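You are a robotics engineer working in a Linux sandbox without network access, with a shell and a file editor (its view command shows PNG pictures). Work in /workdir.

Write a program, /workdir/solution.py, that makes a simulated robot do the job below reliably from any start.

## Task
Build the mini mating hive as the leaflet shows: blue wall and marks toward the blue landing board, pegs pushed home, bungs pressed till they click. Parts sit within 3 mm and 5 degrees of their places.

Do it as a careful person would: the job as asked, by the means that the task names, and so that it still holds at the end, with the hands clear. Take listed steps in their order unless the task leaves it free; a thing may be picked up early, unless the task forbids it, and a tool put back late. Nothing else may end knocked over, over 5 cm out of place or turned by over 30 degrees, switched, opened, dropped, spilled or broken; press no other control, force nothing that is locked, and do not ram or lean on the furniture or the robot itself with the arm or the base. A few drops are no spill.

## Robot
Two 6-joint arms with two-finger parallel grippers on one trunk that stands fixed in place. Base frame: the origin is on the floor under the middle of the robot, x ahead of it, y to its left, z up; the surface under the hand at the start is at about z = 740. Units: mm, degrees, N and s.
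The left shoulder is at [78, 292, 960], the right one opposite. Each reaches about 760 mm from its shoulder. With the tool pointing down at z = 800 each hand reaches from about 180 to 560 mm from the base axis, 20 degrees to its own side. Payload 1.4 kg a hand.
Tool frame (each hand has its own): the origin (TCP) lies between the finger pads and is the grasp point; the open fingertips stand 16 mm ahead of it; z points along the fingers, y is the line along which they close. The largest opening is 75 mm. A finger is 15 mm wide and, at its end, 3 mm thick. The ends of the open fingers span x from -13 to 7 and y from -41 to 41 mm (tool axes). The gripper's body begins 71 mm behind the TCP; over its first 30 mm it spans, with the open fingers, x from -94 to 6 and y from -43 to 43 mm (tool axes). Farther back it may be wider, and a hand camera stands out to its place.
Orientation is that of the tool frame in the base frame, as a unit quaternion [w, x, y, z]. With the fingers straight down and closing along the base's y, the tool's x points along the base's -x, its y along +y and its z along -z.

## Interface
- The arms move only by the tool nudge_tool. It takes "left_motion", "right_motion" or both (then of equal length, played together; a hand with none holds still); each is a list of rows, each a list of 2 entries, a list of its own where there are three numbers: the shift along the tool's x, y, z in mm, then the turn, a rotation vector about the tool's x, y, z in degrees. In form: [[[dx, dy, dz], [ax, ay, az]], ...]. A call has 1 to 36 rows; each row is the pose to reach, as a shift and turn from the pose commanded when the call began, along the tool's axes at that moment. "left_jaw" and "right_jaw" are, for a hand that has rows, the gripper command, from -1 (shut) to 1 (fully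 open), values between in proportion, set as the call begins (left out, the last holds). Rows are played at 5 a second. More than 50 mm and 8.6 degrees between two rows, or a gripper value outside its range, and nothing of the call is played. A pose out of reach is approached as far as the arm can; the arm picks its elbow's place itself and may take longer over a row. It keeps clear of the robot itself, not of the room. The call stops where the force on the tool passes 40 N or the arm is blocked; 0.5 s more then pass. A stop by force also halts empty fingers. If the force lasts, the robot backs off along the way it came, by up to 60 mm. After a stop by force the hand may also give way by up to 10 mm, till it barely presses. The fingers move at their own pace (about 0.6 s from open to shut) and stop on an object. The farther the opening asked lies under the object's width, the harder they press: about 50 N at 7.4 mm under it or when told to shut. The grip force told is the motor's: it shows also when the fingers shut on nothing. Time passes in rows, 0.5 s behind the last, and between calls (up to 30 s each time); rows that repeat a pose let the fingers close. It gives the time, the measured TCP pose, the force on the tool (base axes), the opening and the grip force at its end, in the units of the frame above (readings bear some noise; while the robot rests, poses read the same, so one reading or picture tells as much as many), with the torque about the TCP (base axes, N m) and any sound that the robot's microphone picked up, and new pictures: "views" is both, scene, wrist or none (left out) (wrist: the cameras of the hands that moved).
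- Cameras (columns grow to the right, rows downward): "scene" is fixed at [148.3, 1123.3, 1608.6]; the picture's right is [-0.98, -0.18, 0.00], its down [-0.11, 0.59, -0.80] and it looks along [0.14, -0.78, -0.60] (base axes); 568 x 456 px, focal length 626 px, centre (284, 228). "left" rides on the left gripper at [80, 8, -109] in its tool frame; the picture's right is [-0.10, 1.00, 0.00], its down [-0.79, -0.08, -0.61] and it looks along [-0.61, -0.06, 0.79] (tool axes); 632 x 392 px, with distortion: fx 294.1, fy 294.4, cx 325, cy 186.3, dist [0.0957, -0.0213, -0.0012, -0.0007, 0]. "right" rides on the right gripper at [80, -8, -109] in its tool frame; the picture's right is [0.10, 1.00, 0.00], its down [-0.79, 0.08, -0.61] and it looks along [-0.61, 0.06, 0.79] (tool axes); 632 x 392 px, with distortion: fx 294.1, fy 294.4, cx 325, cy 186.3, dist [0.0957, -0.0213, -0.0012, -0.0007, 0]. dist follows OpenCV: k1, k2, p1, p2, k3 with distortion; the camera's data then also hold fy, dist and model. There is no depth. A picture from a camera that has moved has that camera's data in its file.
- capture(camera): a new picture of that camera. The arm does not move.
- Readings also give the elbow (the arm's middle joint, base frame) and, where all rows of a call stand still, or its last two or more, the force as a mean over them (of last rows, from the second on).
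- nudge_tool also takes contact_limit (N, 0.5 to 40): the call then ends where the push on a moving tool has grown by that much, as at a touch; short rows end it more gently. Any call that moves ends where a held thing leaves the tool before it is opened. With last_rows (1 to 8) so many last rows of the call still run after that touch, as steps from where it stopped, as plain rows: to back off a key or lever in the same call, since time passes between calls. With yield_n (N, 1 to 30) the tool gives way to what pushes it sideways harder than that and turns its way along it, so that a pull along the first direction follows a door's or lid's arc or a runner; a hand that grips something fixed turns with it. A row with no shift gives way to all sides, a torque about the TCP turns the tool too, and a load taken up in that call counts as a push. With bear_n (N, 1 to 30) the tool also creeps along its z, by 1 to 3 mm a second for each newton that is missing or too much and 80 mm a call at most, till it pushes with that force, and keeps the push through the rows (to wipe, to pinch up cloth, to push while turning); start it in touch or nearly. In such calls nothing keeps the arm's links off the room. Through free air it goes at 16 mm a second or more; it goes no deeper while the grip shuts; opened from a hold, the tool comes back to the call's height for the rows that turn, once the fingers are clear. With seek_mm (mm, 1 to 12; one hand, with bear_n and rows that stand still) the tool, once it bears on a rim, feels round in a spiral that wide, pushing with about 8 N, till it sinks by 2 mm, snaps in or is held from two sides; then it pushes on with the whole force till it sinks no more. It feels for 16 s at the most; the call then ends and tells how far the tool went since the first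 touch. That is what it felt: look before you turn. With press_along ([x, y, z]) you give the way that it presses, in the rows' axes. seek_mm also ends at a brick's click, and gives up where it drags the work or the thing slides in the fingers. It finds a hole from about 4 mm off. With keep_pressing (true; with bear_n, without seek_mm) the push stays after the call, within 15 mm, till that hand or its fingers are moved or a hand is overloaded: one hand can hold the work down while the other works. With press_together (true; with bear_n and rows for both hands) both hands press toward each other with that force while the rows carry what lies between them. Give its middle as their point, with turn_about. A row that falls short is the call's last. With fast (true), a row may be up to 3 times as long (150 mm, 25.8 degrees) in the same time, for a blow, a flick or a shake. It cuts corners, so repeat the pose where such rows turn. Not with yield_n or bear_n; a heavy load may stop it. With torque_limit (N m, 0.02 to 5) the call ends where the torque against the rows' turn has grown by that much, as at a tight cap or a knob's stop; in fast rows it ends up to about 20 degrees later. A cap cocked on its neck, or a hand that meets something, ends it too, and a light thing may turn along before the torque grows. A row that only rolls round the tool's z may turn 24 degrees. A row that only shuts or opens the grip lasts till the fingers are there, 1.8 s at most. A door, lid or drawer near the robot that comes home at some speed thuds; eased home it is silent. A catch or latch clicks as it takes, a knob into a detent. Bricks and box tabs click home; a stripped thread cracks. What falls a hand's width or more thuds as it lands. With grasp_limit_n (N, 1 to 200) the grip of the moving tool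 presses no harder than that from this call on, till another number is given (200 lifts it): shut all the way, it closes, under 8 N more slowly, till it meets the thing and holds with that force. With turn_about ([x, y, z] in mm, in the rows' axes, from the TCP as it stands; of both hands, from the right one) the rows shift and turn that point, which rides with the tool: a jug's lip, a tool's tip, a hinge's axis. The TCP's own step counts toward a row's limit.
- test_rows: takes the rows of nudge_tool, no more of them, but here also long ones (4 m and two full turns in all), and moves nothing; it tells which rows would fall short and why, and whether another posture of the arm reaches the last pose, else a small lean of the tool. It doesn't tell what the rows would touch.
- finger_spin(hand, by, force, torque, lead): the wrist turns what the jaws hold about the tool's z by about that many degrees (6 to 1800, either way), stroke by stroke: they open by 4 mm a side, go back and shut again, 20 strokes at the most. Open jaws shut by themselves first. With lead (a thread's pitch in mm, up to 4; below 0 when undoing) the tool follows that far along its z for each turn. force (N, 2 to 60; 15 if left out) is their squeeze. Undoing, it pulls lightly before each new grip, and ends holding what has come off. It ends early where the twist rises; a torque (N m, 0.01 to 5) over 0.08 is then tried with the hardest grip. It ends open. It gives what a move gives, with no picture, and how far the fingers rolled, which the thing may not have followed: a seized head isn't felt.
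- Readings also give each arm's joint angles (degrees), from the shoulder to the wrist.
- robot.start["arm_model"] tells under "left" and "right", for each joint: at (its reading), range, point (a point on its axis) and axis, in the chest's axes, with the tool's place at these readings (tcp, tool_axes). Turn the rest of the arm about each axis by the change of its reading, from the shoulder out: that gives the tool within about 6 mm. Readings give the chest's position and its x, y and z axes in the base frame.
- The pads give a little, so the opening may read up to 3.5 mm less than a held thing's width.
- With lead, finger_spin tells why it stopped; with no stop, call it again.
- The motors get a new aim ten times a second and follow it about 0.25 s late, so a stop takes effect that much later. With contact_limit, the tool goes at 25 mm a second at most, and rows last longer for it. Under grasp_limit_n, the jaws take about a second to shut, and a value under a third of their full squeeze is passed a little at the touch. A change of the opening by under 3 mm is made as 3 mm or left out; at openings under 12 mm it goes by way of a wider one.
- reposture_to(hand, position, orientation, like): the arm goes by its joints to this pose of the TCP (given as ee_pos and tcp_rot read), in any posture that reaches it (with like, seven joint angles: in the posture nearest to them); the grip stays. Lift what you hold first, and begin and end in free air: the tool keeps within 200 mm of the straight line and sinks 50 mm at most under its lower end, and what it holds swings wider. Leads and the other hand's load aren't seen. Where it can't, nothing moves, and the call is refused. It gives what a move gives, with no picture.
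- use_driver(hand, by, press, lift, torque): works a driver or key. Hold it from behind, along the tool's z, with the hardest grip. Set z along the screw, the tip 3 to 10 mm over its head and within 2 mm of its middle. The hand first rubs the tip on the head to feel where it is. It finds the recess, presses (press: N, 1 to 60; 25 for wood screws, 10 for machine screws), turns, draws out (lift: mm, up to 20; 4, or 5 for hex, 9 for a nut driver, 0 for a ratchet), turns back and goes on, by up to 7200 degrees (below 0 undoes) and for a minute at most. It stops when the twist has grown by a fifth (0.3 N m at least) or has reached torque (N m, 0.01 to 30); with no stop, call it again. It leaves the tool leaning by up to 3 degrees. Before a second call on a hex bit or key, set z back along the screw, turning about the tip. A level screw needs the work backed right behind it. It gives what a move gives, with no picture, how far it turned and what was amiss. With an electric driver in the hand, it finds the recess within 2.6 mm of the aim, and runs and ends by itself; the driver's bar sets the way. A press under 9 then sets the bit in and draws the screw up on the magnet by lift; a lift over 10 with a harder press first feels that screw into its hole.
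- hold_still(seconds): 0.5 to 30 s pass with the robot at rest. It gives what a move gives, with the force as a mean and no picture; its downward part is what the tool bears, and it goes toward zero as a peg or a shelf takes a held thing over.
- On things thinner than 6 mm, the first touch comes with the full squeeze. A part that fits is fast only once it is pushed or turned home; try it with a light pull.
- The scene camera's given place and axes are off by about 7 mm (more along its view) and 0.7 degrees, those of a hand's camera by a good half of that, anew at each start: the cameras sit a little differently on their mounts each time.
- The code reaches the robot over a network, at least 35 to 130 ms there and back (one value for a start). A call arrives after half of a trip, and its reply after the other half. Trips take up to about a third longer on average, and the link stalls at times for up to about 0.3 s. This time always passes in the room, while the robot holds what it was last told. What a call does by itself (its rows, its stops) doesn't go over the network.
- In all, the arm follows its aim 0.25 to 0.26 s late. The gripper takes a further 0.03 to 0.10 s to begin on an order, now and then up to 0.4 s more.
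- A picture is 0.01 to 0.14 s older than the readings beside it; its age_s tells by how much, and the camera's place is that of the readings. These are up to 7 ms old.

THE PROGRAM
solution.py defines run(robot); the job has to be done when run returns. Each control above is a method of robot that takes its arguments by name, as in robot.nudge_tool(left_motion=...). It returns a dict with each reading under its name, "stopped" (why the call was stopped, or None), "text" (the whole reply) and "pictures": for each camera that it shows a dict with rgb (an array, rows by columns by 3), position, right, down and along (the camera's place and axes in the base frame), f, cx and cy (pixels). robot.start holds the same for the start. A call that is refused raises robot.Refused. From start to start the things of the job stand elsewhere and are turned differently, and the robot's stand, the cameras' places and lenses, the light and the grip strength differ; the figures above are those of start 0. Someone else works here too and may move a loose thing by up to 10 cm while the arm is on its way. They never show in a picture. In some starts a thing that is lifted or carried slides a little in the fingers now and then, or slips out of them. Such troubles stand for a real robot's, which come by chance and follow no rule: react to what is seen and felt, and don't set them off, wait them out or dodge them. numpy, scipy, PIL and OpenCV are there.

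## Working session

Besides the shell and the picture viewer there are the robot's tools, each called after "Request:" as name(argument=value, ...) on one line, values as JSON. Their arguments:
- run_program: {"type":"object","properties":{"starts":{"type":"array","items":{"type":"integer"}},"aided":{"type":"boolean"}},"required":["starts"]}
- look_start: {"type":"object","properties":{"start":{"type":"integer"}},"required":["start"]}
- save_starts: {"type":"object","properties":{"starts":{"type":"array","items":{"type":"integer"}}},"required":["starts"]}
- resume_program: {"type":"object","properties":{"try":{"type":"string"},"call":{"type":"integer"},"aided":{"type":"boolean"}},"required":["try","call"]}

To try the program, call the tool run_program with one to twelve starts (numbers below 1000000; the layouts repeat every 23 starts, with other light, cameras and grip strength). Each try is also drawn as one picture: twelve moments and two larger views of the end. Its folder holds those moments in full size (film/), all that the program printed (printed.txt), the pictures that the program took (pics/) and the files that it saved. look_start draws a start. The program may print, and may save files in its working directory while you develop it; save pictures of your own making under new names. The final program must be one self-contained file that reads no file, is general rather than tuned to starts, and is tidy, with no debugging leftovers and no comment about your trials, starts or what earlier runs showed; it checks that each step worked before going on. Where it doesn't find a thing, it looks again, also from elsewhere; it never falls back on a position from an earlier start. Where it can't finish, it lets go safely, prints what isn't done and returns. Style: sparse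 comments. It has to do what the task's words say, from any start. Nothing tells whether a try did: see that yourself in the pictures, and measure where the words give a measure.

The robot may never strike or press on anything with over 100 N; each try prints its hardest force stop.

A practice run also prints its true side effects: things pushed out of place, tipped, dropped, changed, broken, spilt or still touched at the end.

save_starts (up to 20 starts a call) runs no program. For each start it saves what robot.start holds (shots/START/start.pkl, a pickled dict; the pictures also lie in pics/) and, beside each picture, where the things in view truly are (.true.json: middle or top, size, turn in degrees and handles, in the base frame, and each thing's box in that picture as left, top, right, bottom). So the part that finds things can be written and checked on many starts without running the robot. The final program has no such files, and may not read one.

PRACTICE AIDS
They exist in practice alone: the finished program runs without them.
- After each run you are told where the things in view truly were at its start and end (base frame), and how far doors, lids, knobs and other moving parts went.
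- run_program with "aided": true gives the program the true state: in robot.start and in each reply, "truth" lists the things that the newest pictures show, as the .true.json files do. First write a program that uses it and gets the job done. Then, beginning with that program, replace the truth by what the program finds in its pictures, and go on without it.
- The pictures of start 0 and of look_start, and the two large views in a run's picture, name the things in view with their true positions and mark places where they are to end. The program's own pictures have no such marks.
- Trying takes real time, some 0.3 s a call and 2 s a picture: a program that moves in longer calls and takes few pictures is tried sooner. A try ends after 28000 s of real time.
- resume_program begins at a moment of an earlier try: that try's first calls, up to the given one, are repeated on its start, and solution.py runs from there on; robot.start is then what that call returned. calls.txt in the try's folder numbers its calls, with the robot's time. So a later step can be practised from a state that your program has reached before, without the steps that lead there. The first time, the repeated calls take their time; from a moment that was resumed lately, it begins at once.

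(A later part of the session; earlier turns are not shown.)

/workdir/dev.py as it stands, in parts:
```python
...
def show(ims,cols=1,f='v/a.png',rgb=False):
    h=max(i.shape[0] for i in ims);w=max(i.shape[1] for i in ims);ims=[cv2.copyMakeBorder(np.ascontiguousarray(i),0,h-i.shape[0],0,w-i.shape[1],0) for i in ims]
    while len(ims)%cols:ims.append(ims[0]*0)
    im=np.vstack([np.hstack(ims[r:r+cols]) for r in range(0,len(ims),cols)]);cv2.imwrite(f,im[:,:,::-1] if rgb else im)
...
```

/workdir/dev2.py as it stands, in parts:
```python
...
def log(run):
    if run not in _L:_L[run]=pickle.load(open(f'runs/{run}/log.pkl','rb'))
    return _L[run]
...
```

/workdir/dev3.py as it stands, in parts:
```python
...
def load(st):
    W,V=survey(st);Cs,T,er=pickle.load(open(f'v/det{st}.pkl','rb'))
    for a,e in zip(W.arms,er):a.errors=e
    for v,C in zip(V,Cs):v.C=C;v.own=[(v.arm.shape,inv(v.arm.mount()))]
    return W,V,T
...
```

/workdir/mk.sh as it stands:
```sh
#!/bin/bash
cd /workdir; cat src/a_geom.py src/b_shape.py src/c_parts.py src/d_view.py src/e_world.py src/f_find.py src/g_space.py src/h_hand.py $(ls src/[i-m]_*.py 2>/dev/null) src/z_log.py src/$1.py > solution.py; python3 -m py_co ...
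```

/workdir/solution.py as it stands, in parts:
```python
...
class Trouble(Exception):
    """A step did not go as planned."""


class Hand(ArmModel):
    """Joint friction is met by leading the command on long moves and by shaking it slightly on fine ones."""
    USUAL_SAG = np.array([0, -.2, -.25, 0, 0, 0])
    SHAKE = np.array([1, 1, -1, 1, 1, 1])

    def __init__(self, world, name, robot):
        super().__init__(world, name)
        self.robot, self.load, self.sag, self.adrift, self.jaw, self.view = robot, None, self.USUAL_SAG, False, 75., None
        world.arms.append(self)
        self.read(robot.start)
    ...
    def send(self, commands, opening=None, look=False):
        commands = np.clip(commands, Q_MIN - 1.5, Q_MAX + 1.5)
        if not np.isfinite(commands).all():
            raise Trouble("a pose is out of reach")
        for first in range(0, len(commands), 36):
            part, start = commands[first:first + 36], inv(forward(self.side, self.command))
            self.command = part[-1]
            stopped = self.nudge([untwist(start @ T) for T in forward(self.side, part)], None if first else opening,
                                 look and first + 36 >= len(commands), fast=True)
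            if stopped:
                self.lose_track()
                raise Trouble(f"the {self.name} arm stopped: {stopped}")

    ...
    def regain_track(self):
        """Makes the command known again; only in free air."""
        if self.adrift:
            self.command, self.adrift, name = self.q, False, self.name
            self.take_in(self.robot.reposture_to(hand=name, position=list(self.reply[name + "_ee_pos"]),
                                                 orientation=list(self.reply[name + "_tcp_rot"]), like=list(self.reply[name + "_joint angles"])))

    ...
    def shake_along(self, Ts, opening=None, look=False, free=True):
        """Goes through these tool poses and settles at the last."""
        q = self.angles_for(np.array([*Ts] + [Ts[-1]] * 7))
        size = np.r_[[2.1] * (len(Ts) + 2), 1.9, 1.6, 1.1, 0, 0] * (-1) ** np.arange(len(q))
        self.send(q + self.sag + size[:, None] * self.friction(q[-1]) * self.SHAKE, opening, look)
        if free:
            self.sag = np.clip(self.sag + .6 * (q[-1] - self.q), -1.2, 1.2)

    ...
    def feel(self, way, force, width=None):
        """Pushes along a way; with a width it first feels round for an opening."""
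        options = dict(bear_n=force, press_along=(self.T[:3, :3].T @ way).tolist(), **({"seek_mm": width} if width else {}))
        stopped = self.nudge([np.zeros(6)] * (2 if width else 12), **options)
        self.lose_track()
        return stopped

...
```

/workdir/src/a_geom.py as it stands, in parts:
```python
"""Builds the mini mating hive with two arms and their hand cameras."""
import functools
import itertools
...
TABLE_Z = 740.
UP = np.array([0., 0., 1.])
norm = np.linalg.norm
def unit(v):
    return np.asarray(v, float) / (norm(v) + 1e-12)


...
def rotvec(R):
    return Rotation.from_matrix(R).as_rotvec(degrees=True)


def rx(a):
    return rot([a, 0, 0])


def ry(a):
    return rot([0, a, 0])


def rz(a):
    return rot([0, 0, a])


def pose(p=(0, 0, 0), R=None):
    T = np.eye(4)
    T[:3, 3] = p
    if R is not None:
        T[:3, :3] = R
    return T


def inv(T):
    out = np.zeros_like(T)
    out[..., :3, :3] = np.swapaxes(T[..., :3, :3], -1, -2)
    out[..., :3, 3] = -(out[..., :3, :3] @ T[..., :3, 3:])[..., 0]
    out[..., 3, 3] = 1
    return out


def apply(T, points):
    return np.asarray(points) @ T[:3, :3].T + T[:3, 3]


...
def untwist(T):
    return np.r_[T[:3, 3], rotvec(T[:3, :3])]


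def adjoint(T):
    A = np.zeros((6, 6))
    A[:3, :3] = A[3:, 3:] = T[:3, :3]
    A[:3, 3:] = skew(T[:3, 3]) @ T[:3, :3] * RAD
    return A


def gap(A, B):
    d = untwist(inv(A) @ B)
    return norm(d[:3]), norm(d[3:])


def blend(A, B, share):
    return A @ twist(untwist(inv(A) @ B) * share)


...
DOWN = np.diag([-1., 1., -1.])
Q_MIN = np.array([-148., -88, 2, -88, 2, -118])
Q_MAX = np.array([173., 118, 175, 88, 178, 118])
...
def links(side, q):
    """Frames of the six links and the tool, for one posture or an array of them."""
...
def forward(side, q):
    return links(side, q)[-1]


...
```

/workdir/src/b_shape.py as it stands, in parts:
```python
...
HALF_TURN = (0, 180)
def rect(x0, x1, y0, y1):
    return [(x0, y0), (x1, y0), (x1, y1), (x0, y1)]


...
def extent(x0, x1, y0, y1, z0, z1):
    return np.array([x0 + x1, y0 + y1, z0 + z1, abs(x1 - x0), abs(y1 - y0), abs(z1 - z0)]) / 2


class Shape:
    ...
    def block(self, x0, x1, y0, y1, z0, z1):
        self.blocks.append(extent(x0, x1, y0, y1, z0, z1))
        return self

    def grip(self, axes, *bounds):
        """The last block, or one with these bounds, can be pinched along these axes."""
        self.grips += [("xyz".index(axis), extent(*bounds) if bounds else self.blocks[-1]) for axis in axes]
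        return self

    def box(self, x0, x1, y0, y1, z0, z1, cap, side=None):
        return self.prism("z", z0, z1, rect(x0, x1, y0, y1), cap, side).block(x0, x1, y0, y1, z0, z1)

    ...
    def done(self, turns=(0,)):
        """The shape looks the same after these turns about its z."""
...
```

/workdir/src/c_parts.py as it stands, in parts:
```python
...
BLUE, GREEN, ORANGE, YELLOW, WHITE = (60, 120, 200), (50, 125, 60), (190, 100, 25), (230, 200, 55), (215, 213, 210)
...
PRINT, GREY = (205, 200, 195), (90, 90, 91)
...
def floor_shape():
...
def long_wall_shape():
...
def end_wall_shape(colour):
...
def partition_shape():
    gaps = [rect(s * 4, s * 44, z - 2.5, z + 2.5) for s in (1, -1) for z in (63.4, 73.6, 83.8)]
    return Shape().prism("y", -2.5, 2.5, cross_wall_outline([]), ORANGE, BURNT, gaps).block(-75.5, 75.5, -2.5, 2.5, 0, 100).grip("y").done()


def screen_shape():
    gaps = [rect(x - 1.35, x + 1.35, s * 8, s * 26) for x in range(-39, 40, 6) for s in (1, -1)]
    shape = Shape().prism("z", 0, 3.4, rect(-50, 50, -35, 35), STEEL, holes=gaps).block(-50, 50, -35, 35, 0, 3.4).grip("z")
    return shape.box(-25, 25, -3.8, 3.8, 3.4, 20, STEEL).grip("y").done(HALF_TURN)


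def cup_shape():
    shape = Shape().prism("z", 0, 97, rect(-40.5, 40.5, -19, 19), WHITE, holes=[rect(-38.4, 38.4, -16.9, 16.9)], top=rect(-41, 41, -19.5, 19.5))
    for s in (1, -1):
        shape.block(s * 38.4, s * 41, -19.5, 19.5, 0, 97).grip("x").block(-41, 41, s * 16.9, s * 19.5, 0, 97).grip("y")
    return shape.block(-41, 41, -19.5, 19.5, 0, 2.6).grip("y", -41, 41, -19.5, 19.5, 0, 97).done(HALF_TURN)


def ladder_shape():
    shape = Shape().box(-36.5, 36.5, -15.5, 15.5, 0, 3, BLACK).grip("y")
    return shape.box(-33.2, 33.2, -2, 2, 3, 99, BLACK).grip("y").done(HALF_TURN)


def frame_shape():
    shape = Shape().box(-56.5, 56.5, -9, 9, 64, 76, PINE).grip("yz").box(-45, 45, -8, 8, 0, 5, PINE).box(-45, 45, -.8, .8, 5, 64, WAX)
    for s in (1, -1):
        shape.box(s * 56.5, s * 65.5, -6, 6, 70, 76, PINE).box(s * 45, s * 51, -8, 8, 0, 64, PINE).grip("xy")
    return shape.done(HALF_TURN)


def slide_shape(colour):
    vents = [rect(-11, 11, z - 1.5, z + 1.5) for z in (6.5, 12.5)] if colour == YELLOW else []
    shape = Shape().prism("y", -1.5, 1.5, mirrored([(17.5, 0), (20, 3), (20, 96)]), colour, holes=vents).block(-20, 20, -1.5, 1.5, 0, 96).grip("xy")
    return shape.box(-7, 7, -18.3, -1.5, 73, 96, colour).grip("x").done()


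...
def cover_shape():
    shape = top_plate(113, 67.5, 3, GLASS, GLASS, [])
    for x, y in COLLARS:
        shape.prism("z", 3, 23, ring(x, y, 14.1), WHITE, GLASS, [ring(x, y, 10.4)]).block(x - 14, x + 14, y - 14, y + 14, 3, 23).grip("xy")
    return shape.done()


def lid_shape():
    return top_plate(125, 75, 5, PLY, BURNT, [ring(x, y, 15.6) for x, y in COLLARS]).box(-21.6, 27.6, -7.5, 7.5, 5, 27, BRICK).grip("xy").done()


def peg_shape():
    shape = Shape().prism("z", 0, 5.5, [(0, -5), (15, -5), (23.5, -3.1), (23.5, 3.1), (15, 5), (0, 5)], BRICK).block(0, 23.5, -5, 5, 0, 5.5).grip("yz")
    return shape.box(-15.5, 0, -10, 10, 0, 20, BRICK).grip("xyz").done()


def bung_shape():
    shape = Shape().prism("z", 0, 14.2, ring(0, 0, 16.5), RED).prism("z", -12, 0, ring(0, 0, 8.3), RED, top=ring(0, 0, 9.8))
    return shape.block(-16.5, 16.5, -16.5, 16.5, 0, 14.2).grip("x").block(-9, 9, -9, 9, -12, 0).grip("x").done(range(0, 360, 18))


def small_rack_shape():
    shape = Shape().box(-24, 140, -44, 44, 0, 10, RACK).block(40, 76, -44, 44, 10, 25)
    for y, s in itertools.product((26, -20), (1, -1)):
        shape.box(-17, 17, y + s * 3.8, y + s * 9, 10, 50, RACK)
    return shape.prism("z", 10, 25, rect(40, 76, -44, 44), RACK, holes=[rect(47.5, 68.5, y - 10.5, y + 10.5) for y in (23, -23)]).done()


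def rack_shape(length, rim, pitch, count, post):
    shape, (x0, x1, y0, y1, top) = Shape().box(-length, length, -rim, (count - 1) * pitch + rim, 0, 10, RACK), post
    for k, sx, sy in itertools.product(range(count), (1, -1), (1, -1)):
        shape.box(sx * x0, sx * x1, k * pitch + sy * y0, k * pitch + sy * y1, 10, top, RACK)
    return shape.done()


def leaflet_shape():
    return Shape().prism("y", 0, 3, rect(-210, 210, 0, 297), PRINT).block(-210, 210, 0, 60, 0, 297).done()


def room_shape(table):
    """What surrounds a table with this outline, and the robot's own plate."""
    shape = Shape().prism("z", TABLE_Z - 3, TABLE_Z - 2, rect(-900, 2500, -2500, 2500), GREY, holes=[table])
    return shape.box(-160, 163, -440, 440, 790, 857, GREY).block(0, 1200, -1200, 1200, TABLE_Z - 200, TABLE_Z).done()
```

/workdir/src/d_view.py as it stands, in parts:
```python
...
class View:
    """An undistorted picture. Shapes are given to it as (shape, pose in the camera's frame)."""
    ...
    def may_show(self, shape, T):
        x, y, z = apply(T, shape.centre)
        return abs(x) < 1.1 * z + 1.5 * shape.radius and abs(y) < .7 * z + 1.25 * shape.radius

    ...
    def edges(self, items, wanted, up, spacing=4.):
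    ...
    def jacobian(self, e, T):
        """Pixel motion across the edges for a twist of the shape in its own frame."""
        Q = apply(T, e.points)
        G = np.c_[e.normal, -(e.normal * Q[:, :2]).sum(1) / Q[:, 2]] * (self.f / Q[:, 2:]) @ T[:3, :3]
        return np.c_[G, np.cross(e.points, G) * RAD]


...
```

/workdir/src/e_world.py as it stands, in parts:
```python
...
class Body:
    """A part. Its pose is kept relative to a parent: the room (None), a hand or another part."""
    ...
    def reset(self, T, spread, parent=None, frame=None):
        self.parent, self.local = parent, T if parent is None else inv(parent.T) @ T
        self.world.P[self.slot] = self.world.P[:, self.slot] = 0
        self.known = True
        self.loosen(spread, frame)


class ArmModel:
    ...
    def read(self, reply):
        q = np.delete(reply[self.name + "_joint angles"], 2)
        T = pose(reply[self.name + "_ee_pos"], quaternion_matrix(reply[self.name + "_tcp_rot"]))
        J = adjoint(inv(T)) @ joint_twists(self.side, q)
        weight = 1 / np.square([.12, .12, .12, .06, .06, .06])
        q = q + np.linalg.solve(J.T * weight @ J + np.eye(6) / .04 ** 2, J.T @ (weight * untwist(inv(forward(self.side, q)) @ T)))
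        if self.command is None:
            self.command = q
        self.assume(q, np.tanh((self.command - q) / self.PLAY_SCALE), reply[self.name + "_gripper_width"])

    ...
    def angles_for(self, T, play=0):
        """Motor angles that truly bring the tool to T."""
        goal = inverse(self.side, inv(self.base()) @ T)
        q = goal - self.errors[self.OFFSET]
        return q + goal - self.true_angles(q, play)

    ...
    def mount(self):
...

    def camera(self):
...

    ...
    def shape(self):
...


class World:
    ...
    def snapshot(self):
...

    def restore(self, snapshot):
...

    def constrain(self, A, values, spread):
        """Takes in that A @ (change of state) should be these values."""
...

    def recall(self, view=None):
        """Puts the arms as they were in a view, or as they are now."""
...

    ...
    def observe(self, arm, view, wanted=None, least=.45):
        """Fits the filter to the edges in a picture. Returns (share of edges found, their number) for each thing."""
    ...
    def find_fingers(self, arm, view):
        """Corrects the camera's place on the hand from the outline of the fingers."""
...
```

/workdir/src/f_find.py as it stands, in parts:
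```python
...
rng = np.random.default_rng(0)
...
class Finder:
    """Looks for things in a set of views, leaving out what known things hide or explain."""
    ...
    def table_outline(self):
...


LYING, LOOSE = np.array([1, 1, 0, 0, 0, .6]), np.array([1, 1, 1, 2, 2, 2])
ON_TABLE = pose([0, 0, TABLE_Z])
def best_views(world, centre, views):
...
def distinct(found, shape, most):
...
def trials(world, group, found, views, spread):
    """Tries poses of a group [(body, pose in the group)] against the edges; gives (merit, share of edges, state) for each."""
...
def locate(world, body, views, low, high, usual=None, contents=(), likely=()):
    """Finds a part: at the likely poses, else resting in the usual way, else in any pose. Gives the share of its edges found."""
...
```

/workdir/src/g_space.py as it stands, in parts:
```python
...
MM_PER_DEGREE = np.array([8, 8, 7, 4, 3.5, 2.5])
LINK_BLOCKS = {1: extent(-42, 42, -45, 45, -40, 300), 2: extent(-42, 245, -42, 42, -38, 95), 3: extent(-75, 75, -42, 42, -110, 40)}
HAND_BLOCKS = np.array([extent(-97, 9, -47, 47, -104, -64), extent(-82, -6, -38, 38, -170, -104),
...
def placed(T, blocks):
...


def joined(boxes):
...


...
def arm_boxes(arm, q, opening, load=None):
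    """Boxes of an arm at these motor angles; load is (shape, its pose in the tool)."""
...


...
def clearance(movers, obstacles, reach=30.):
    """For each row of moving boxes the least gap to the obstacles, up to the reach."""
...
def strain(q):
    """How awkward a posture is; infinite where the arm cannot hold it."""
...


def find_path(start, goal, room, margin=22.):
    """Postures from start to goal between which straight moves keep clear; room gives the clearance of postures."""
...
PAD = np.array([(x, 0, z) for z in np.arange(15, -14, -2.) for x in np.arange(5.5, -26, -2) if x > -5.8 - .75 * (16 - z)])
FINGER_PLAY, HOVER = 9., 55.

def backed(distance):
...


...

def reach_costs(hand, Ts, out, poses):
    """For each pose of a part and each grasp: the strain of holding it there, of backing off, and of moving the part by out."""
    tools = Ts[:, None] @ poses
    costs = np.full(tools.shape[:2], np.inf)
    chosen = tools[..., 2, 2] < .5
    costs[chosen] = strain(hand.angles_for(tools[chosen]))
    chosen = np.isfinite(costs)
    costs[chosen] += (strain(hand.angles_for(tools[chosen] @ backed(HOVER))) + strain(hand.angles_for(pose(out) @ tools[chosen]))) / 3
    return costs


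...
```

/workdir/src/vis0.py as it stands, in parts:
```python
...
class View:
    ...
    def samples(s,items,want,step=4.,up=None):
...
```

Request:
run_program(starts=[0], aided=true)

```text
start 0: the program ran to its end; ended at 177 s after 76 calls; force stops 0; side effects: none; picture: runs/013_start0/film.png
truly, at the start (base frame, mm): hive floor middle [395.0, 73.0, 747.0], turned -91.0 degrees; long side wall middle [475.0, 361.0, 807.0], turned -96.0 degrees; long side wall middle [508.0, 357.0, 807.0], turned -96.0 degrees; entrance wall middle [373.0, 372.0, 811.0], turned -96.0 degrees; vent wall middle [406.0, 369.0, 811.0], turned -96.0 degrees; feeder partition middle [442.0, 365.0, 800.0], turned -96.0 degrees; floor screen middle [229.0, 190.0, 750.0], turned 6.0 degrees; feeder cup middle [485.0, -299.0, 788.0], turned -70.0 degrees; feeder ladder middle [490.0, -427.0, 789.0], turned 71.0 degrees; mini frame middle [491.0, -163.0, 788.0], turned -91.0 degrees; mini frame middle [529.0, -163.0, 788.0], turned -91.0 degrees; mini frame middle [567.0, -164.0, 788.0], turned -91.0 degrees; mini frame middle [605.0, -164.0, 788.0], turned -91.0 degrees; entrance slide middle [211.0, 104.0, 798.0], turned -96.0 degrees; vent slide middle [540.0, 148.0, 744.0], turned 4.0 degrees; inner cover middle [333.0, -209.0, 751.0], turned -95.0 degrees
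truly, at the end (base frame, mm): hive floor middle [395.0, 73.0, 747.0], turned -91.0 degrees; long side wall middle [475.0, 361.0, 807.0], turned -96.0 degrees; long side wall middle [508.0, 357.0, 807.0], turned -96.0 degrees; entrance wall middle [373.0, 372.0, 811.0], turned -96.0 degrees; vent wall middle [406.0, 369.0, 811.0], turned -96.0 degrees; feeder partition middle [442.0, 365.0, 800.0], turned -96.0 degrees; floor screen middle [229.0, 190.0, 750.0], turned 6.0 degrees; feeder cup middle [485.0, -299.0, 788.0], turned -70.0 degrees; feeder ladder middle [490.0, -427.0, 789.0], turned 71.0 degrees; mini frame middle [491.0, -163.0, 788.0], turned -91.0 degrees; mini frame middle [529.0, -163.0, 788.0], turned -91.0 degrees; mini frame middle [567.0, -164.0, 788.0], turned -91.0 degrees; mini frame middle [605.0, -164.0, 788.0], turned -91.0 degrees; entrance slide middle [211.0, 104.0, 798.0], turned -96.0 degrees; vent slide middle [540.0, 148.0, 744.0], turned 4.0 degrees; inner cover middle [333.0, -209.0, 751.0], turned -95.0 degrees
.1  0.6]
facing same [ 29.   9. 132. -31.  51. -12.] [ 15. -11. 141. -15.  37. -21.]
facing same every row is in reach 
   cl [56.0, 48.0, 40.0, 31.0, 23.0, 14.0, 7.0, 2.0, -0.0, -5.0, -10.0, -10.0]
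60 cl [14.5] [-5.   2.1  6.5 -0.6 -0.8 -1. ]
45 cl [7.7] [-3.1  0.2  1.2 -0.2 -0.3 -0.4]
35 cl [2.2] [ 0.2 -0.2  0.2 -0.1  0.1  0.1]
25 cl [-4.] [ 3.6 -3.  -2.4  0.8  0.7  0.5]
18 cl [-6.7] [ 4.7 -4.7 -3.4  1.3  0.9  0.6]
12 cl [-8.3] [ 5.1 -6.5 -4.4  1.5  0.9  0.7]
6 cl [-9.1] [ 6.  -8.1 -4.8  1.7  1.2  0.8]
v90 [ 32.  22.  90.  41.  53. -48.] [17. 25. 73. 66. 46. 22.]
v90 every row is in reach 
   cl [4.0, 5.0, 2.0, 1.0, 0.0, -2.0, -6.0, -8.0, -6.0, -9.0, -10.0, -13.0]
60 cl [-1.1] [ 2.9  9.6  2.5 -1.6  0.7 -1.1]
45 cl [-2.9] [-0.4  4.8 -3.3 -0.8 -0.1 -0.3]
35 cl [-5.1] [-1.   4.2 -5.5 -1.  -0.3 -0.2]
25 cl [-3.9] [-1.9  0.4 -5.5 -0.3 -0.4  0.3]
18 cl [-6.1] [-2.  -1.8 -4.   0.1 -0.3  0.2]
12 cl [-7.3] [-1.2 -3.  -3.3  0.4 -0.2  0.7]
6 cl [-9.6] [-0.9 -4.1 -3.9  0.7 -0.2  0.8]
v90 same [ 32.  22.  89.  41.  53. -48.] [ 23.  17.  79.  64.  49. -60.]
v90 same every row is in reach 
   cl [7.0, -1.0, -1.0, -6.0, -10.0, -11.0, -18.0, -25.0, -27.0, -27.0, -26.0, -29.0]
60 cl [-6.5] [-0.  -1.5  3.  -0.  -0.2 -0.2]
45 cl [-10.6] [-0.9 -3.3 -5.   0.9 -0.1  0. ]
35 cl [-17.2] [-1.5 -2.2 -8.1  0.6 -0.7  0. ]
25 cl [-23.] [ -0.9  -3.2 -11.    0.6  -0.8   0.2]
18 cl [-26.] [ -1.1  -4.7 -12.9   1.2  -0.8   0.4]
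12 cl [-25.8] [ -0.7  -4.8 -14.8   1.3  -0.7   0.6]
6 cl [-25.1] [  0.1  -4.6 -17.2   1.5  -0.5   0.9]
0 930 every row is in reach [99.0, 99.0, 99.0, 99.0, 99.0, 99.0, 89.0, 77.0, 65.0, 57.0, 57.0, 57.0, 57.0, 57.0, 57.0]
0 800 left hand would fall short: row 23, 24, 25, 26, 27, 28, 29, 30 (row 23: the arm would meet the robot's body; short by 8.0 mm and 0.0 degrees; no clear posture reaches the last pose from here) [63.0, 51.0, 39.0, 33.0, 33.0, 33.0, 33.0, 33.0, 33.0, 33.0, 33.0, 26.0, 14.0, 4.0, -8.0]
90 800 left hand would fall short: row 25, 26, 27, 28, 29, 30 (row 25: the arm would meet the robot's body; short by 8.0 mm and 0.0 degrees; no clear posture reaches the last pose from here) [99.0, 99.0, 96.0, 84.0, 72.0, 60.0, 48.0, 36.0, 24.0, 12.0, 7.0, 6.0, -6.0, -18.0, -25.0]
-90 790 left hand would fall short: row 24, 25, 26, 27, 28, 29, 30 (row 24: the arm would meet the robot's body; short by 4.0 mm and 0.0 degrees; no clear posture reaches the last pose from here) [99.0, 99.0, 96.0, 84.0, 72.0, 60.0, 48.0, 36.0, 24.0, 12.0, -0.0, -3.0, -6.0, -18.0, -29.0]
```

```bash
cd /workdir && head -14 runs/013_start0/printed.txt | cut -c1-400; ls runs/013_start0/pics
```

```text
facing crossed [ 36.   5. 139. -37.  67. -36.] [ 13. -11. 148. -25.  45.  44.]
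facing crossed every row is in reach 
   cl [42.0, 35.0, 29.0, 22.0, 15.0, 8.0, 1.0, -2.0, -5.0, -5.0, -5.0, -9.0]
60 cl [12.4] [ 0.9 -1.7 -1.9  0.3  0.2 -0.2]
45 cl [2.] [-0.9 -1.8 -2.7  0.3  0.   0.2]
35 cl [1.1] [-0.9 -3.  -3.5  0.5  0.   0.7]
25 cl [-1.3] [-1.8 -4.3 -2.7  0.7 -0.1  0.5]
18 cl [-1.] [-2.1 -4.6 -2.8  0.9 -0.2  0.4]
12 cl [-1.8] [-1.  -5.5 -2.9  0.9 -0.1  0.5]
6 cl [-7.3] [-1.1 -6.  -3.3  1.1 -0.1  0.6]
facing same [ 29.   9. 132. -31.  51. -12.] [ 15. -11. 141. -15.  37. -21.]
facing same every row is in reach 
   cl [56.0, 48.0, 40.0, 31.0, 23.0, 14.0, 7.0, 2.0, -0.0, -5.0, -10.0, -10.0]
60 cl [14.5] [-5.   2.1  6.5 -0.6 -0.8 -1. ]
000_left.json
000_left.png
000_right.json
000_right.png
000_scene.json
000_scene.png
017_scene.json
017_scene.png
040_scene.json
040_scene.png
062_scene.json
062_scene.png
084_scene.json
084_scene.png
```

```bash
cd /workdir && cat dev3.py
python3 - <<'E'
import pickle,glob
f=open('/workdir/runs/013_start0/log.pk','rb');L=[]
try:
    while 1:L.append(pickle.load(f))
except EOFError:pass
print([k for k in L[5]]);print(L[5]['text'])
E
sed -n 1,12p runs/013_start0/calls.txt | cut -c1-200
```

```text
exec(open('dev2.py').read())
def survey(st):
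    """world with fingers found + list of views (arm, postures)"""
    run=f'0{11+(st>11)}_start{st}';L=log2(run);W=World();W.arms+=[ArmModel(W,'left'),ArmModel(W,'right')];V=[]
    for o in L[:-1]:
        for a in W.arms:
            r=o['kw'].get(a.name+'_motion')
            if r:a.command=inverse(a.side,forward(a.side,a.command)@twist(np.r_[r[-1][0],r[-1][1]]))
            a.read(o)
        for a in W.arms:
            if a.name in o['pictures']:
                v=View(pic(run,o,a.name));v.arm=a;v.postures=[(b.q,b.play,b.opening) for b in W.arms]
                if o['n']==0:W.find_fingers(a,v)
                V.append(v)
    return W,V
def recall(W,v):
    for a,p in zip(W.arms,v.postures):a.assume(*p)
def truth_bodies(W,st):
    t=truth(st);fl=[.4,.4,.01,.01,.01,.4];B={}
    B['floor']=Body(W,'floor',floor_shape(),flat(t['hive floor'][0])@pose([12.5,0,0]),fl)
    def more():
        for n,k,f in (('screen','floor screen',screen_shape),('cover','inner cover',cover_shape),('cup','feeder cup',cup_shape),('ladder','feeder ladder',ladder_shape)):B[n]=Body(W,n,f(),flat(t[k][0]),fl)
        f2=[.5,.5,.2,.5,.2,.5]
        for i,x in enumerate(t['long side wall']):B[f'long{i}']=Body(W,f'long{i}',long_wall_shape(),flat(x,750),f2)
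        for i,x in enumerate(t['mini frame']):B[f'frame{i}']=Body(W,f'frame{i}',frame_shape(),flat(x,750),f2)
        B['blue']=Body(W,'blue',end_wall_shape(),flat(t['entrance wall'][0],750)@pose([0,3.5,0]),f2)
        B['green']=Body(W,'green',end_wall_shape(GREEN),flat(t['vent wall'][0],750)@pose([0,3.5,0]),f2)
        B['orange']=Body(W,'orange',partition_shape(),flat(t['feeder partition'][0],750),f2)
    return B,more
def calibrated(st):
    W,V=survey(st);B,more=truth_bodies(W,st)
    for v in [V[2],V[3],V[4],V[11],V[12],V[13]]:recall(W,v);W.observe(v.arm,v)
    more()
    for v in V:recall(W,v);v.res=W.observe(v.arm,v)
    for v in V:recall(W,v);v.res=W.observe(v.arm,v);v.C=v.arm.camera();v.own=[(v.arm.shape,inv(v.arm.mount()))]
    return W,V,B
def montage(ims,cols,f='v/a.png'):
    h=max(i.shape[0] for i in ims);w=max(i.shape[1] for i in ims);ims=[np.pad(i,((0,h-i.shape[0]),(0,w-i.shape[1]),(0,0))) for i in ims]
    while len(ims)%cols:ims.append(ims[0]*0)
    cv2.imwrite(f,np.vstack([np.hstack(ims[r:r+cols]) for r in range(0,len(ims),cols)])[:,:,::-1])
def label(im,t):
    im=np.ascontiguousarray(im);cv2.putText(im,str(t),(4,16),0,.55,(255,255,0),2);return im
def crops(V,Cs,shape,T,n=3,size=150,others=()):
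    c=apply(T,shape.centre);R=[]
    for v,C in zip(V,Cs):
        P=apply(inv(C),c);uv=v.pixels(P)
        if P[2]<40 or not(15<uv[0]<v.w-15 and 15<uv[1]<300):continue
        own=[(v.arm.shape,inv(v.arm.mount()))]
        if v.render(own)[1][int(uv[1]),int(uv[0])]<0:R.append((norm(P),v,C,uv,P[2],own))
    ims=[]
    for _,v,C,uv,z,own in sorted(R,key=lambda r:r[0])[:n]:
        r=(shape.radius+8)*v.f/z;s=size/(2*r);M=np.array([[s,0,size/2-s*uv[0]],[0,s,size/2-s*uv[1]]]);im=br(cv2.warpAffine(v.rgb,M,(size,size),flags=cv2.INTER_CUBIC))
        for p in v.edges([(shape,inv(C)@T)]+own+[(a,inv(C)@b) for a,b in others],[0],C[2,:3],max(1.2,5/s))[0].uv:cv2.circle(im,tuple(np.round((M@np.r_[p,1])*16).astype(int)),10,(0,255,0),-1,cv2.LINE_AA,4)
        ims.append(im)
    return np.hstack(ims+[np.zeros((size,size,3),np.uint8)]*(n-len(ims)))
def load(st):
    W,V=survey(st);Cs,T,er=pickle.load(open(f'v/det{st}.pkl','rb'))
    for a,e in zip(W.arms,er):a.errors=e
    for v,C in zip(V,Cs):v.C=C;v.own=[(v.arm.shape,inv(v.arm.mount()))]
    return W,V,T
def SHAPES():return dict(floor=floor_shape(),wall_rack=rack_shape(85,12.5,33.2,5,(38,52,4,10,43)),blue=end_wall_shape(BLUE),green=end_wall_shape(GREEN),orange=partition_shape(),long0=long_wall_shape(),long1=long_wall_shape(),
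        frame_rack=rack_shape(60,19,38,4,(40,52,9,15,34)),frame0=frame_shape(),frame1=frame_shape(),frame2=frame_shape(),frame3=frame_shape(),leaflet=leaflet_shape(),lid=lid_shape(),cover=cover_shape(),
        cup=cup_shape(),ladder=ladder_shape(),screen=screen_shape(),small_rack=small_rack_shape(),yellow=slide_shape(YELLOW),white=slide_shape(WHITE),bung0=bung_shape(),bung1=bung_shape(),peg0=peg_shape(),peg1=peg_shape(),room=room_shape(rect(-800,2400,-2400,2400)))
['stopped', 'text', 'every row is in reach', 'truth', 'pictures', 'n', 'call', 'kw']
every row is in reach
1 4.2 s nudge_tool
2 8.1 s nudge_tool
3 10.3 s nudge_tool
4 12.5 s nudge_tool
5 12.6 s test_rows
6 15.8 s nudge_tool
7 18.1 s nudge_tool
8 20.5 s nudge_tool
9 22.9 s nudge_tool
10 25.3 s nudge_tool
11 27.6 s nudge_tool
12 30.0 s nudge_tool
```

```bash
cd /workdir && python3 - <<'E'
import re
def sub(f,a,b,n=1):
    s=open(f).read();assert a in s,(f,a);open(f,'w').write(s.replace(a,b,n))
sub('src/c_parts.py','.block(-75.5, 75.5, -2.5, 2.5, 0, 100).grip("y").done()','.block(-75.5, 75.5, -2.5, 2.5, 0, 100).grip("y").done(HALF_TURN)')
sub('src/c_parts.py','''    return shape.box(-160, 163, -440, 440, 790, 857, GREY).block(0, 1200, -1200, 1200, TABLE_Z - 200, TABLE_Z).done()''','''    shape.box(-160, 163, -440, 440, 790, 857, GREY).block(10, 110, 250, 350, 857, 1000).block(10, 110, -350, -250, 857, 1000)
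    return shape.block(0, 1200, -1200, 1200, TABLE_Z - 200, TABLE_Z).done()''')
sub('src/c_parts.py',"and the robot's own plate.","and the robot's own plate and shoulders.")
sub('src/g_space.py','extent(-42, 42, -45, 45, -40, 300)','extent(-42, 42, -45, 45, 140, 300)')
s=open('src/g_space.py').read()
s=s[:s.index('def reach_costs')]+'''def reach_costs(hand, tools, widths, out):
    """The strain of holding a part with the tool at these poses, of backing off, and of moving the part by out."""
    x, y, z, height = (tools[..., 2, k, None] for k in range(4))
    lowest = (height + x * HAND_CORNERS[0] + z * HAND_CORNERS[2] - abs(y) * np.maximum(HAND_CORNERS[1], (widths[:, None] + FINGER_PLAY) / 2 + 3)).min(-1)
    costs, chosen = np.full(lowest.shape, np.inf), (lowest > TABLE_Z + .8) & (z[..., 0] < .5)
    costs[chosen] = strain(hand.angles_for(tools[chosen]))
    chosen = np.isfinite(costs)
    costs[chosen] += (strain(hand.angles_for(tools[chosen] @ backed(HOVER))) + strain(hand.angles_for(pose(out) @ tools[chosen]))) / 3
    return costs


def crowding(hand, tools, widths, out, obstacles):
    """A cost for how little room the hand has at these poses and on its ways to them."""
    room = np.full(len(tools), 8.)
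    for ahead, back, extra in ((0, 0, 0), (0, 18, 1), (0, HOVER, 6), (.4, 0, 1), (1, 0, 3)):
        alive = np.flatnonzero(room > .8)
        q = hand.angles_for(pose(ahead * np.asarray(out)) @ tools[alive] @ backed(back))
        room[alive] = np.minimum(room[alive], clearance(arm_boxes(hand, q, widths[alive] + FINGER_PLAY), obstacles, 8 + extra) - extra)
    return np.where(room > .8, 3 / np.maximum(room, .8) - .375, np.inf)


def hold_costs(hand, Ts, poses, widths, out, obstacles, extra=0):
    """For each grasp the least cost over these alternative poses of the part, and which pose has it."""
    tools = Ts[:, None] @ poses
    costs = reach_costs(hand, tools, widths, out) + np.reshape(extra, (-1, 1))
    i, j = np.nonzero(np.isfinite(costs))
    costs[i, j] += crowding(hand, tools[i, j], widths[j], out, obstacles)
    return costs.min(0), costs.argmin(0)
'''
s=s.replace('FINGER_PLAY, HOVER = 9., 55.','HAND_CORNERS = np.array([(6.5, 0, 16), (-9, 0, 16), (-97, 47, -64), (9, 47, -64), (104, 28, -90)]).T\nFINGER_PLAY, HOVER = 9.5, 55.')
open('src/g_space.py','w').write(s)
E
cat > src/h_hand.py <<'E'

# ---------------------------------------------------------------- moving a hand

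class Trouble(Exception):
    """A step did not go as planned."""


class Hand(ArmModel):
    """Joint friction is met by leading the command on long moves and by shaking it slightly on fine ones."""
    USUAL_SAG = np.array([0, -.2, -.25, 0, 0, 0])
    SHAKE = np.array([1, 1, -1, 1, 1, 1])

    def __init__(self, world, name, robot):
        super().__init__(world, name)
        self.robot, self.load, self.width, self.sag, self.adrift = robot, None, 0., self.USUAL_SAG, False
        world.arms.append(self)
        self.read(robot.start)

    def read(self, reply):
        super().read(reply)
        self.reply, self.posture = reply, (self.q, self.play, self.opening)

    def take_in(self, reply):
        for hand in self.world.arms:
            hand.read(reply)

    def boxes(self, q, opening=None):
        return arm_boxes(self, q, self.opening if opening is None else opening, self.load and (self.load.shape, self.load.local))

    def friction(self, q):
        return np.array([.5, .0036 * norm(links(self.side, q)[4][:2, 3] - self.origin[:2, 3]), 1.1, .7, .8, .8])

    def nudge(self, rows, opening=None, **options):
        if opening is not None:
            options[self.name + "_jaw"] = float(np.clip(opening / 37.5 - 1, -1, 1))
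        options[self.name + "_motion"] = [[row[:3].tolist(), row[3:].tolist()] for row in rows]
        self.take_in(self.robot.nudge_tool(**options))
        return self.reply["stopped"]

    def send(self, commands, opening=None):
        commands = np.clip(commands, Q_MIN - 1.5, Q_MAX + 1.5)
        if not np.isfinite(commands).all():
            raise Trouble("a pose is out of reach")
        for first in range(0, len(commands), 36):
            part, start = commands[first:first + 36], inv(forward(self.side, self.command))
            self.command = part[-1]
            stopped = self.nudge([untwist(start @ T) for T in forward(self.side, part)], None if first else opening, fast=True)
            if stopped:
                self.lose_track()
                raise Trouble(f"the {self.name} arm stopped: {stopped}")

    def lose_track(self):
        self.command, self.adrift = self.q, True

    def regain_track(self):
        """Makes the command known again; only in free air."""
        if self.adrift:
            self.command, self.adrift, name = self.q, False, self.name
            self.take_in(self.robot.reposture_to(hand=name, position=list(self.reply[name + "_ee_pos"]),
                                                 orientation=list(self.reply[name + "_tcp_rot"]), like=list(self.reply[name + "_joint angles"])))

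    def follow(self, path, opening=None):
        commands = []
        for a, b in zip(path, path[1:]):
            shift, turn = gap(forward(self.side, a), forward(self.side, b))
            count = int(max(shift / 40, turn / 9, abs(b - a).max() / 8)) + 3
            lead = self.friction(b) * np.tanh(b - a) + self.sag
            commands += [a + (b - a) * (1 - np.cos(np.pi * k / count)) / 2 + lead for k in range(1, count + 1)]
        self.send(commands, opening)

    def shake_along(self, Ts, opening=None, free=True):
        """Goes through these tool poses and settles at the last."""
        q = self.angles_for(np.array([*Ts] + [Ts[-1]] * 6))
        size = np.r_[[2.1] * (len(Ts) + 2), 1.9, 1.6, 1.1, 0] * (-1) ** np.arange(len(q))
        self.send(q + self.sag + size[:, None] * self.friction(q[-1]) * self.SHAKE, opening)
        if free:
            self.sag = np.clip(self.sag + .6 * (q[-1] - self.q), -1.2, 1.2)

    def glide(self, T, opening=None, free=True, pace=9.):
        shift, turn = gap(self.T, T)
        count = int(max(shift / pace, turn / 3)) + 1
        self.shake_along([blend(self.T, T, (k + 1) / count) for k in range(count)], opening, free)

    def set_jaw(self, opening, **options):
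        self.nudge([np.zeros(6)], opening, **options)

    def relax(self):
        self.send([self.q] * 2)

    def feel(self, way, force, width=None):
        """Pushes along a way; with a width it first feels round for an opening."""
        options = dict(bear_n=force, press_along=(self.T[:3, :3].T @ way).tolist(), **({"seek_mm": width} if width else {}))
        self.nudge([np.zeros(6)] * (2 if width else 12), **options)
        self.lose_track()
E
cat > src/i_site.py <<'E'

# ---------------------------------------------------------------- the table: moving over it and looking at it

def facing(yaw=0, pitch=0, roll=0):
    """A tool orientation: straight down, then raised by pitch toward the heading yaw and rolled about its own axis."""
    return rz(yaw) @ ry(-pitch) @ DOWN @ rz(roll)


# x, y and heading of the left hand; the right hand takes the mirror images
OVERVIEW = [(380, 120, 0), (460, 120, 90), (260, -60, 30), (260, 240, 30), (260, 360, -30), (420, 480, -60), (460, 480, -90), (460, 360, -60), (500, 240, -120)]
LOOKOUTS = np.array([pose(R=facing(yaw, pitch, roll)) @ backed(distance) for yaw in range(-150, 151, 25) for distance in (85, 130, 185, 250)
                     for pitch, roll in [(0, 0), *itertools.product((25, 50, 70), (-45, 0, 45))]])
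SURE, LIKELY = .62, .45


class Site:
    def __init__(self, robot):
        self.robot, self.world = robot, World()
        self.hands = [Hand(self.world, name, robot) for name in ("left", "right")]
        self.room, self.leaflet, self.floor, self.wall_rack, self.frame_rack, self.small_rack = (Body(self.world, *entry, loose=False) for entry in (
            ("room", room_shape(rect(-800, 2400, -2400, 2400))), ("leaflet", leaflet_shape()), ("floor", floor_shape()),
            ("wall rack", rack_shape(85, 12.5, 33.2, 5, (38, 52, 4, 10, 43))), ("frame rack", rack_shape(60, 19, 38, 4, (40, 52, 9, 15, 34))),
            ("small rack", small_rack_shape())))
        self.parts = [Body(self.world, name, shape) for name, shape, count in (
            ("blue wall", end_wall_shape(BLUE), 1), ("green wall", end_wall_shape(GREEN), 1), ("partition", partition_shape(), 1),
            ("long wall", long_wall_shape(), 2), ("frame", frame_shape(), 4), ("lid", lid_shape(), 1), ("cover", cover_shape(), 1),
            ("cup", cup_shape(), 1), ("ladder", ladder_shape(), 1), ("screen", screen_shape(), 1), ("yellow slide", slide_shape(YELLOW), 1),
            ("white slide", slide_shape(WHITE), 1), ("bung", bung_shape(), 2), ("peg", peg_shape(), 2)) for _ in range(count)]
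        self.fitted, self.certainty, self.outline, self.samples = self.world.bodies[2:], {}, None, {}
        self.room.reset(np.eye(4), np.zeros(6))

    def named(self, name):
        return [part for part in self.parts if part.name == name]

    def other(self, hand):
        return self.hands[hand is self.hands[0]]

    def obstacles(self, *without):
        return joined([placed(b.T, b.shape.blocks) for b in self.world.bodies if b.known and b not in without and b.parent not in self.hands])

    def travel(self, hand, T, opening=None, corridor=()):
        """Takes a hand to a pose. An empty other hand makes way if it blocks the path, or the corridor to be used next."""
        hand.regain_track()
        other, goal = self.other(hand), hand.angles_for(T)
        if not np.isfinite(goal).all():
            raise Trouble("a pose is out of reach")
        widest = max(hand.opening, opening or 0)
        crowded = clearance(hand.boxes(np.array([goal, *corridor]), widest), other.boxes(other.q)).min() < 20
        for make_way in (False, True)[crowded and not other.load:]:
            if make_way and not other.load:
                self.park(other)
            obstacles = joined([self.obstacles(), other.boxes(other.q)])
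            path = find_path(hand.q, goal, lambda q: clearance(hand.boxes(q, widest), obstacles))
            if path is not None:
                return hand.follow(path, opening)
        raise Trouble(f"no free way for the {hand.name} arm")

    def park(self, hand):
        hand.regain_track()
        other = self.other(hand)
        obstacles = joined([self.obstacles(), other.boxes(other.q)])
        path = find_path(hand.q, hand.angles_for(pose([230, 560 * hand.side, 1010], facing(55 * hand.side))), lambda q: clearance(hand.boxes(q), obstacles))
        if path is None:
            raise Trouble(f"the {hand.name} arm cannot make way")
        hand.follow(path)

    def photograph(self, *hands):
        reply = self.robot.nudge_tool(views="wrist", **{hand.name + "_motion": [[[0, 0, 0], [0, 0, 0]]] for hand in hands})
        hands[0].take_in(reply)
        return [View(reply["pictures"][hand.name], hand, [h.posture for h in self.hands]) for hand in hands]

    def study(self, views):
        """Refines all that is known. Gives for each body the share of its edges that was found, None if it did not show."""
        found, shown = collections.Counter(), collections.Counter()
        for view in views:
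            self.world.recall(view)
            for body, (share, count) in self.world.observe(view.arm, view, self.fitted).items():
                found[body] += share * count
                shown[body] += count
        self.world.recall()
        say("   see", "".join(v.arm.name[0] for v in views), " ".join(f"{short(b)}:{found[b] / shown[b] * 100:.0f}/{shown[b]}" for b in shown if shown[b] >= 8))  #dev
        return {body: found[body] / shown[body] if shown[body] >= 12 else None for body in self.fitted}

    def look(self, *hands):
        return self.study(self.photograph(*hands))

    def lookout(self, hands, scenery, seen_from, avoid=()):
        """The hand and its pose that show most of the first of these (shape, pose) from a new side, keeping off some boxes."""
        centre, best = apply(scenery[0][1], scenery[0][0].centre), (0, None, None)
        obstacles, Ts = joined([self.obstacles(), *avoid]), pose(centre) @ LOOKOUTS
        for hand in hands:
            q, eyes, view = hand.angles_for(Ts), Ts @ hand.mount(), self.samples[hand]
            toward = eyes[:, :3, 3] - centre
            distance = norm(toward, axis=1)
            novelty = cdist(toward / distance[:, None], [unit(point - centre) for point in seen_from] + [-UP]).min(1).clip(0, 1)
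            merit = np.nan_to_num(novelty / (2 + strain(q)) / (900 + norm((q - hand.q) * MM_PER_DEGREE, axis=1)))
            usable = np.flatnonzero(merit)
            usable = usable[clearance(hand.boxes(q[usable]), obstacles) > 25]
            for k in usable[np.argsort(-(merit / distance * rng.uniform(.6, 1, len(merit)))[usable])[:12]]:
                eye = inv(eyes[k])
                items = [(shape, eye @ T) for shape, T in scenery + [(hand.shape, Ts[k])] if shape is scenery[0][0] or view.may_show(shape, eye @ T)]
                best = max(best, (merit[k] * len(view.edges(items, [0], eye[:3, 2], 6.)[0]), hand, Ts[k]), key=lambda entry: entry[0])
        return best[1:]

    def scenery(self, *without):
        return [(b.shape, b.T) for b in self.world.bodies if b.known and b not in without]

    def look_round(self, part, count):
        """Pictures from several sides of where a part was last known to be."""
        views, places = [], []
        for _ in range(count):
            holders = [hand for hand in self.hands if hand.load]
            hand, T = self.lookout([h for h in self.hands if not h.load], [(part.shape, part.T)] + self.scenery(part) + [(h.shape, h.T) for h in holders],
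                                   places + [h.camera()[:3, 3] for h in holders], [h.boxes(h.q) for h in holders])
            if hand:
                self.travel(hand, T)
                views += self.photograph(hand)
                places.append(hand.camera()[:3, 3])
        return views

    def look_over(self):
        """Pictures of the whole table, the first of each hand from over its middle."""
        views = []
        for hand in [h for h in self.hands if not h.load]:
            self.park(self.other(hand))
            for x, y, z, yaw in [(340, 80 * hand.side, 990, 0)] + [(x, y, 965, yaw) for x, y, yaw in OVERVIEW]:
                T = pose([x, y * hand.side, z], facing(yaw * hand.side))
                if clearance(hand.boxes(hand.angles_for(T[None])), self.obstacles())[0] > 15:
                    self.travel(hand, T)
                    views += self.photograph(hand)
        return views

    def calibrate(self, view):
        """Ties a hand's camera to the floor of the hive, if the view shows it."""
        world, floor, before = self.world, self.floor, self.world.snapshot()
        found = Finder(world, [view], [floor]).search([(floor.shape, np.eye(4))], np.array([150, -300, 755.]), (800, 500, 755),
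                                                      ON_TABLE @ pose(R=rz(-90)), 8., turn=60)
        for _, T in distinct(found, floor.shape, 3):
            if not floor.known:
                floor.reset(T, LYING * [99, 99, 0, 0, 0, 30])
            world.constrain(adjoint(inv(floor.T)) @ (floor.jacobian() - view.arm.jacobian(True)), untwist(inv(floor.T) @ T), [7, 7, 40, 9, 9, 3])
            if world.observe(view.arm, view, [floor]).get(floor, [0])[0] > .7:
                return True
            world.restore(before)
        return False

    def search(self, body, views, around=None, usual=None, **hints):
        """Looks for a body in these views, all over the table or around a point."""
        low = np.r_[np.maximum(self.outline.min(0) - 30, (100, -650)), TABLE_Z + 1]
        high = np.r_[np.minimum(self.outline.max(0), (860, 720)), TABLE_Z + (105 if body.shape.radius < 70 and not self.floor_built() else 175)]
        if around is not None:
            low[:2], high[:2] = around[:2] - 115 - body.shape.radius, around[:2] + 115 + body.shape.radius
        self.certainty[body] = locate(self.world, body, views, low, high, usual, **hints)
        self.world.recall()
        say("  search", body.name, round(self.certainty[body], 2), around is not None, body.T[:3, 3].round(), rotvec(body.T[:3, :3]).round())  #dev
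        return self.certainty[body] > LIKELY

    def floor_built(self):
        return any(part.parent is self.floor for part in self.parts)

    def survey(self):
        for hand in self.hands:
            self.samples[hand] = View(self.robot.start["pictures"][hand.name])
            self.world.find_fingers(hand, self.samples[hand])
        self.take_stock(self.look_over())

    def take_stock(self, views):
        world = self.world
        for hand in self.hands:
            if not any(self.calibrate(view) for view in views if view.arm is hand):
                raise Trouble("the floor of the hive was not found")
        self.study(best_views(world, self.floor.T[:3, 3], views)[:8])
        self.outline = Finder(world, views).table_outline()
        self.room.shape = room_shape(self.outline)
        self.search(self.wall_rack, views, None, ON_TABLE, contents=[(wall, pose([0, 33.2 * k, 10])) for k, wall in enumerate(self.parts[:5])])
        self.search(self.frame_rack, views, None, ON_TABLE, contents=[(frame, pose([0, 38 * k, 10])) for k, frame in enumerate(self.named("frame"))])
        for part in self.named("lid") + self.named("cover"):
            self.search(part, views, None, ON_TABLE)
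        self.study(views)
        found = Finder(world, views).search([(self.leaflet.shape, np.eye(4))], np.array([self.floor.T[0, 3] + 60, -650, 725]), np.array([1000, 720, 830]),
                                            ON_TABLE @ pose(R=rz(-90) @ rx(-33)), 8., turn=25)
        world.restore(max(trials(world, [(self.leaflet, np.eye(4))], distinct(found, self.leaflet.shape, 4), views, LYING * 3), key=lambda result: result[0])[2])
        for body in self.parts[11:14] + [self.small_rack]:
            self.search(body, views, None, ON_TABLE)
        for slide, y in zip(self.parts[14:16], (-20, 26)):
            self.search(slide, views, likely=[self.small_rack.T @ pose([0, y, 10], rz(a)) for a in HALF_TURN])
        for part in self.parts[16:]:
            self.search(part, views)
        for part in self.parts[9:]:
            if self.certainty[part] < .55:
                self.search(part, views, None, None if part.shape.radius < 55 else ON_TABLE, likely=[part.T])
        self.study(views)

    def find(self, part):
        """Looks for a part again: close to where it was, then all over the table."""
        say(" find", part.name)  #dev
        last = part.T
        part.reset(last, LOOSE * 3)
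        usual = pose(TABLE_Z * UP, last[:3, :3]) @ pose(R=np.eye(3))
        usual = pose([0, 0, last[2, 3]], last[:3, :3])
        views = self.look_round(part, 4)
        part.known = False
        self.study(views)
        if self.search(part, views, apply(last, part.shape.centre), usual, likely=[last]):
            return
        part.known = False
        more = self.look_over()
        self.study(more)
        if not self.search(part, views + more, None, usual):
            part.known = False
            raise Trouble(f"the {part.name} was not found")
E
sed -i '/usual = pose(TABLE_Z \* UP, last/d' src/i_site.py
sed -i 's/^import functools/import collections\nimport functools/' src/a_geom.py
```

```text
(no output)
```

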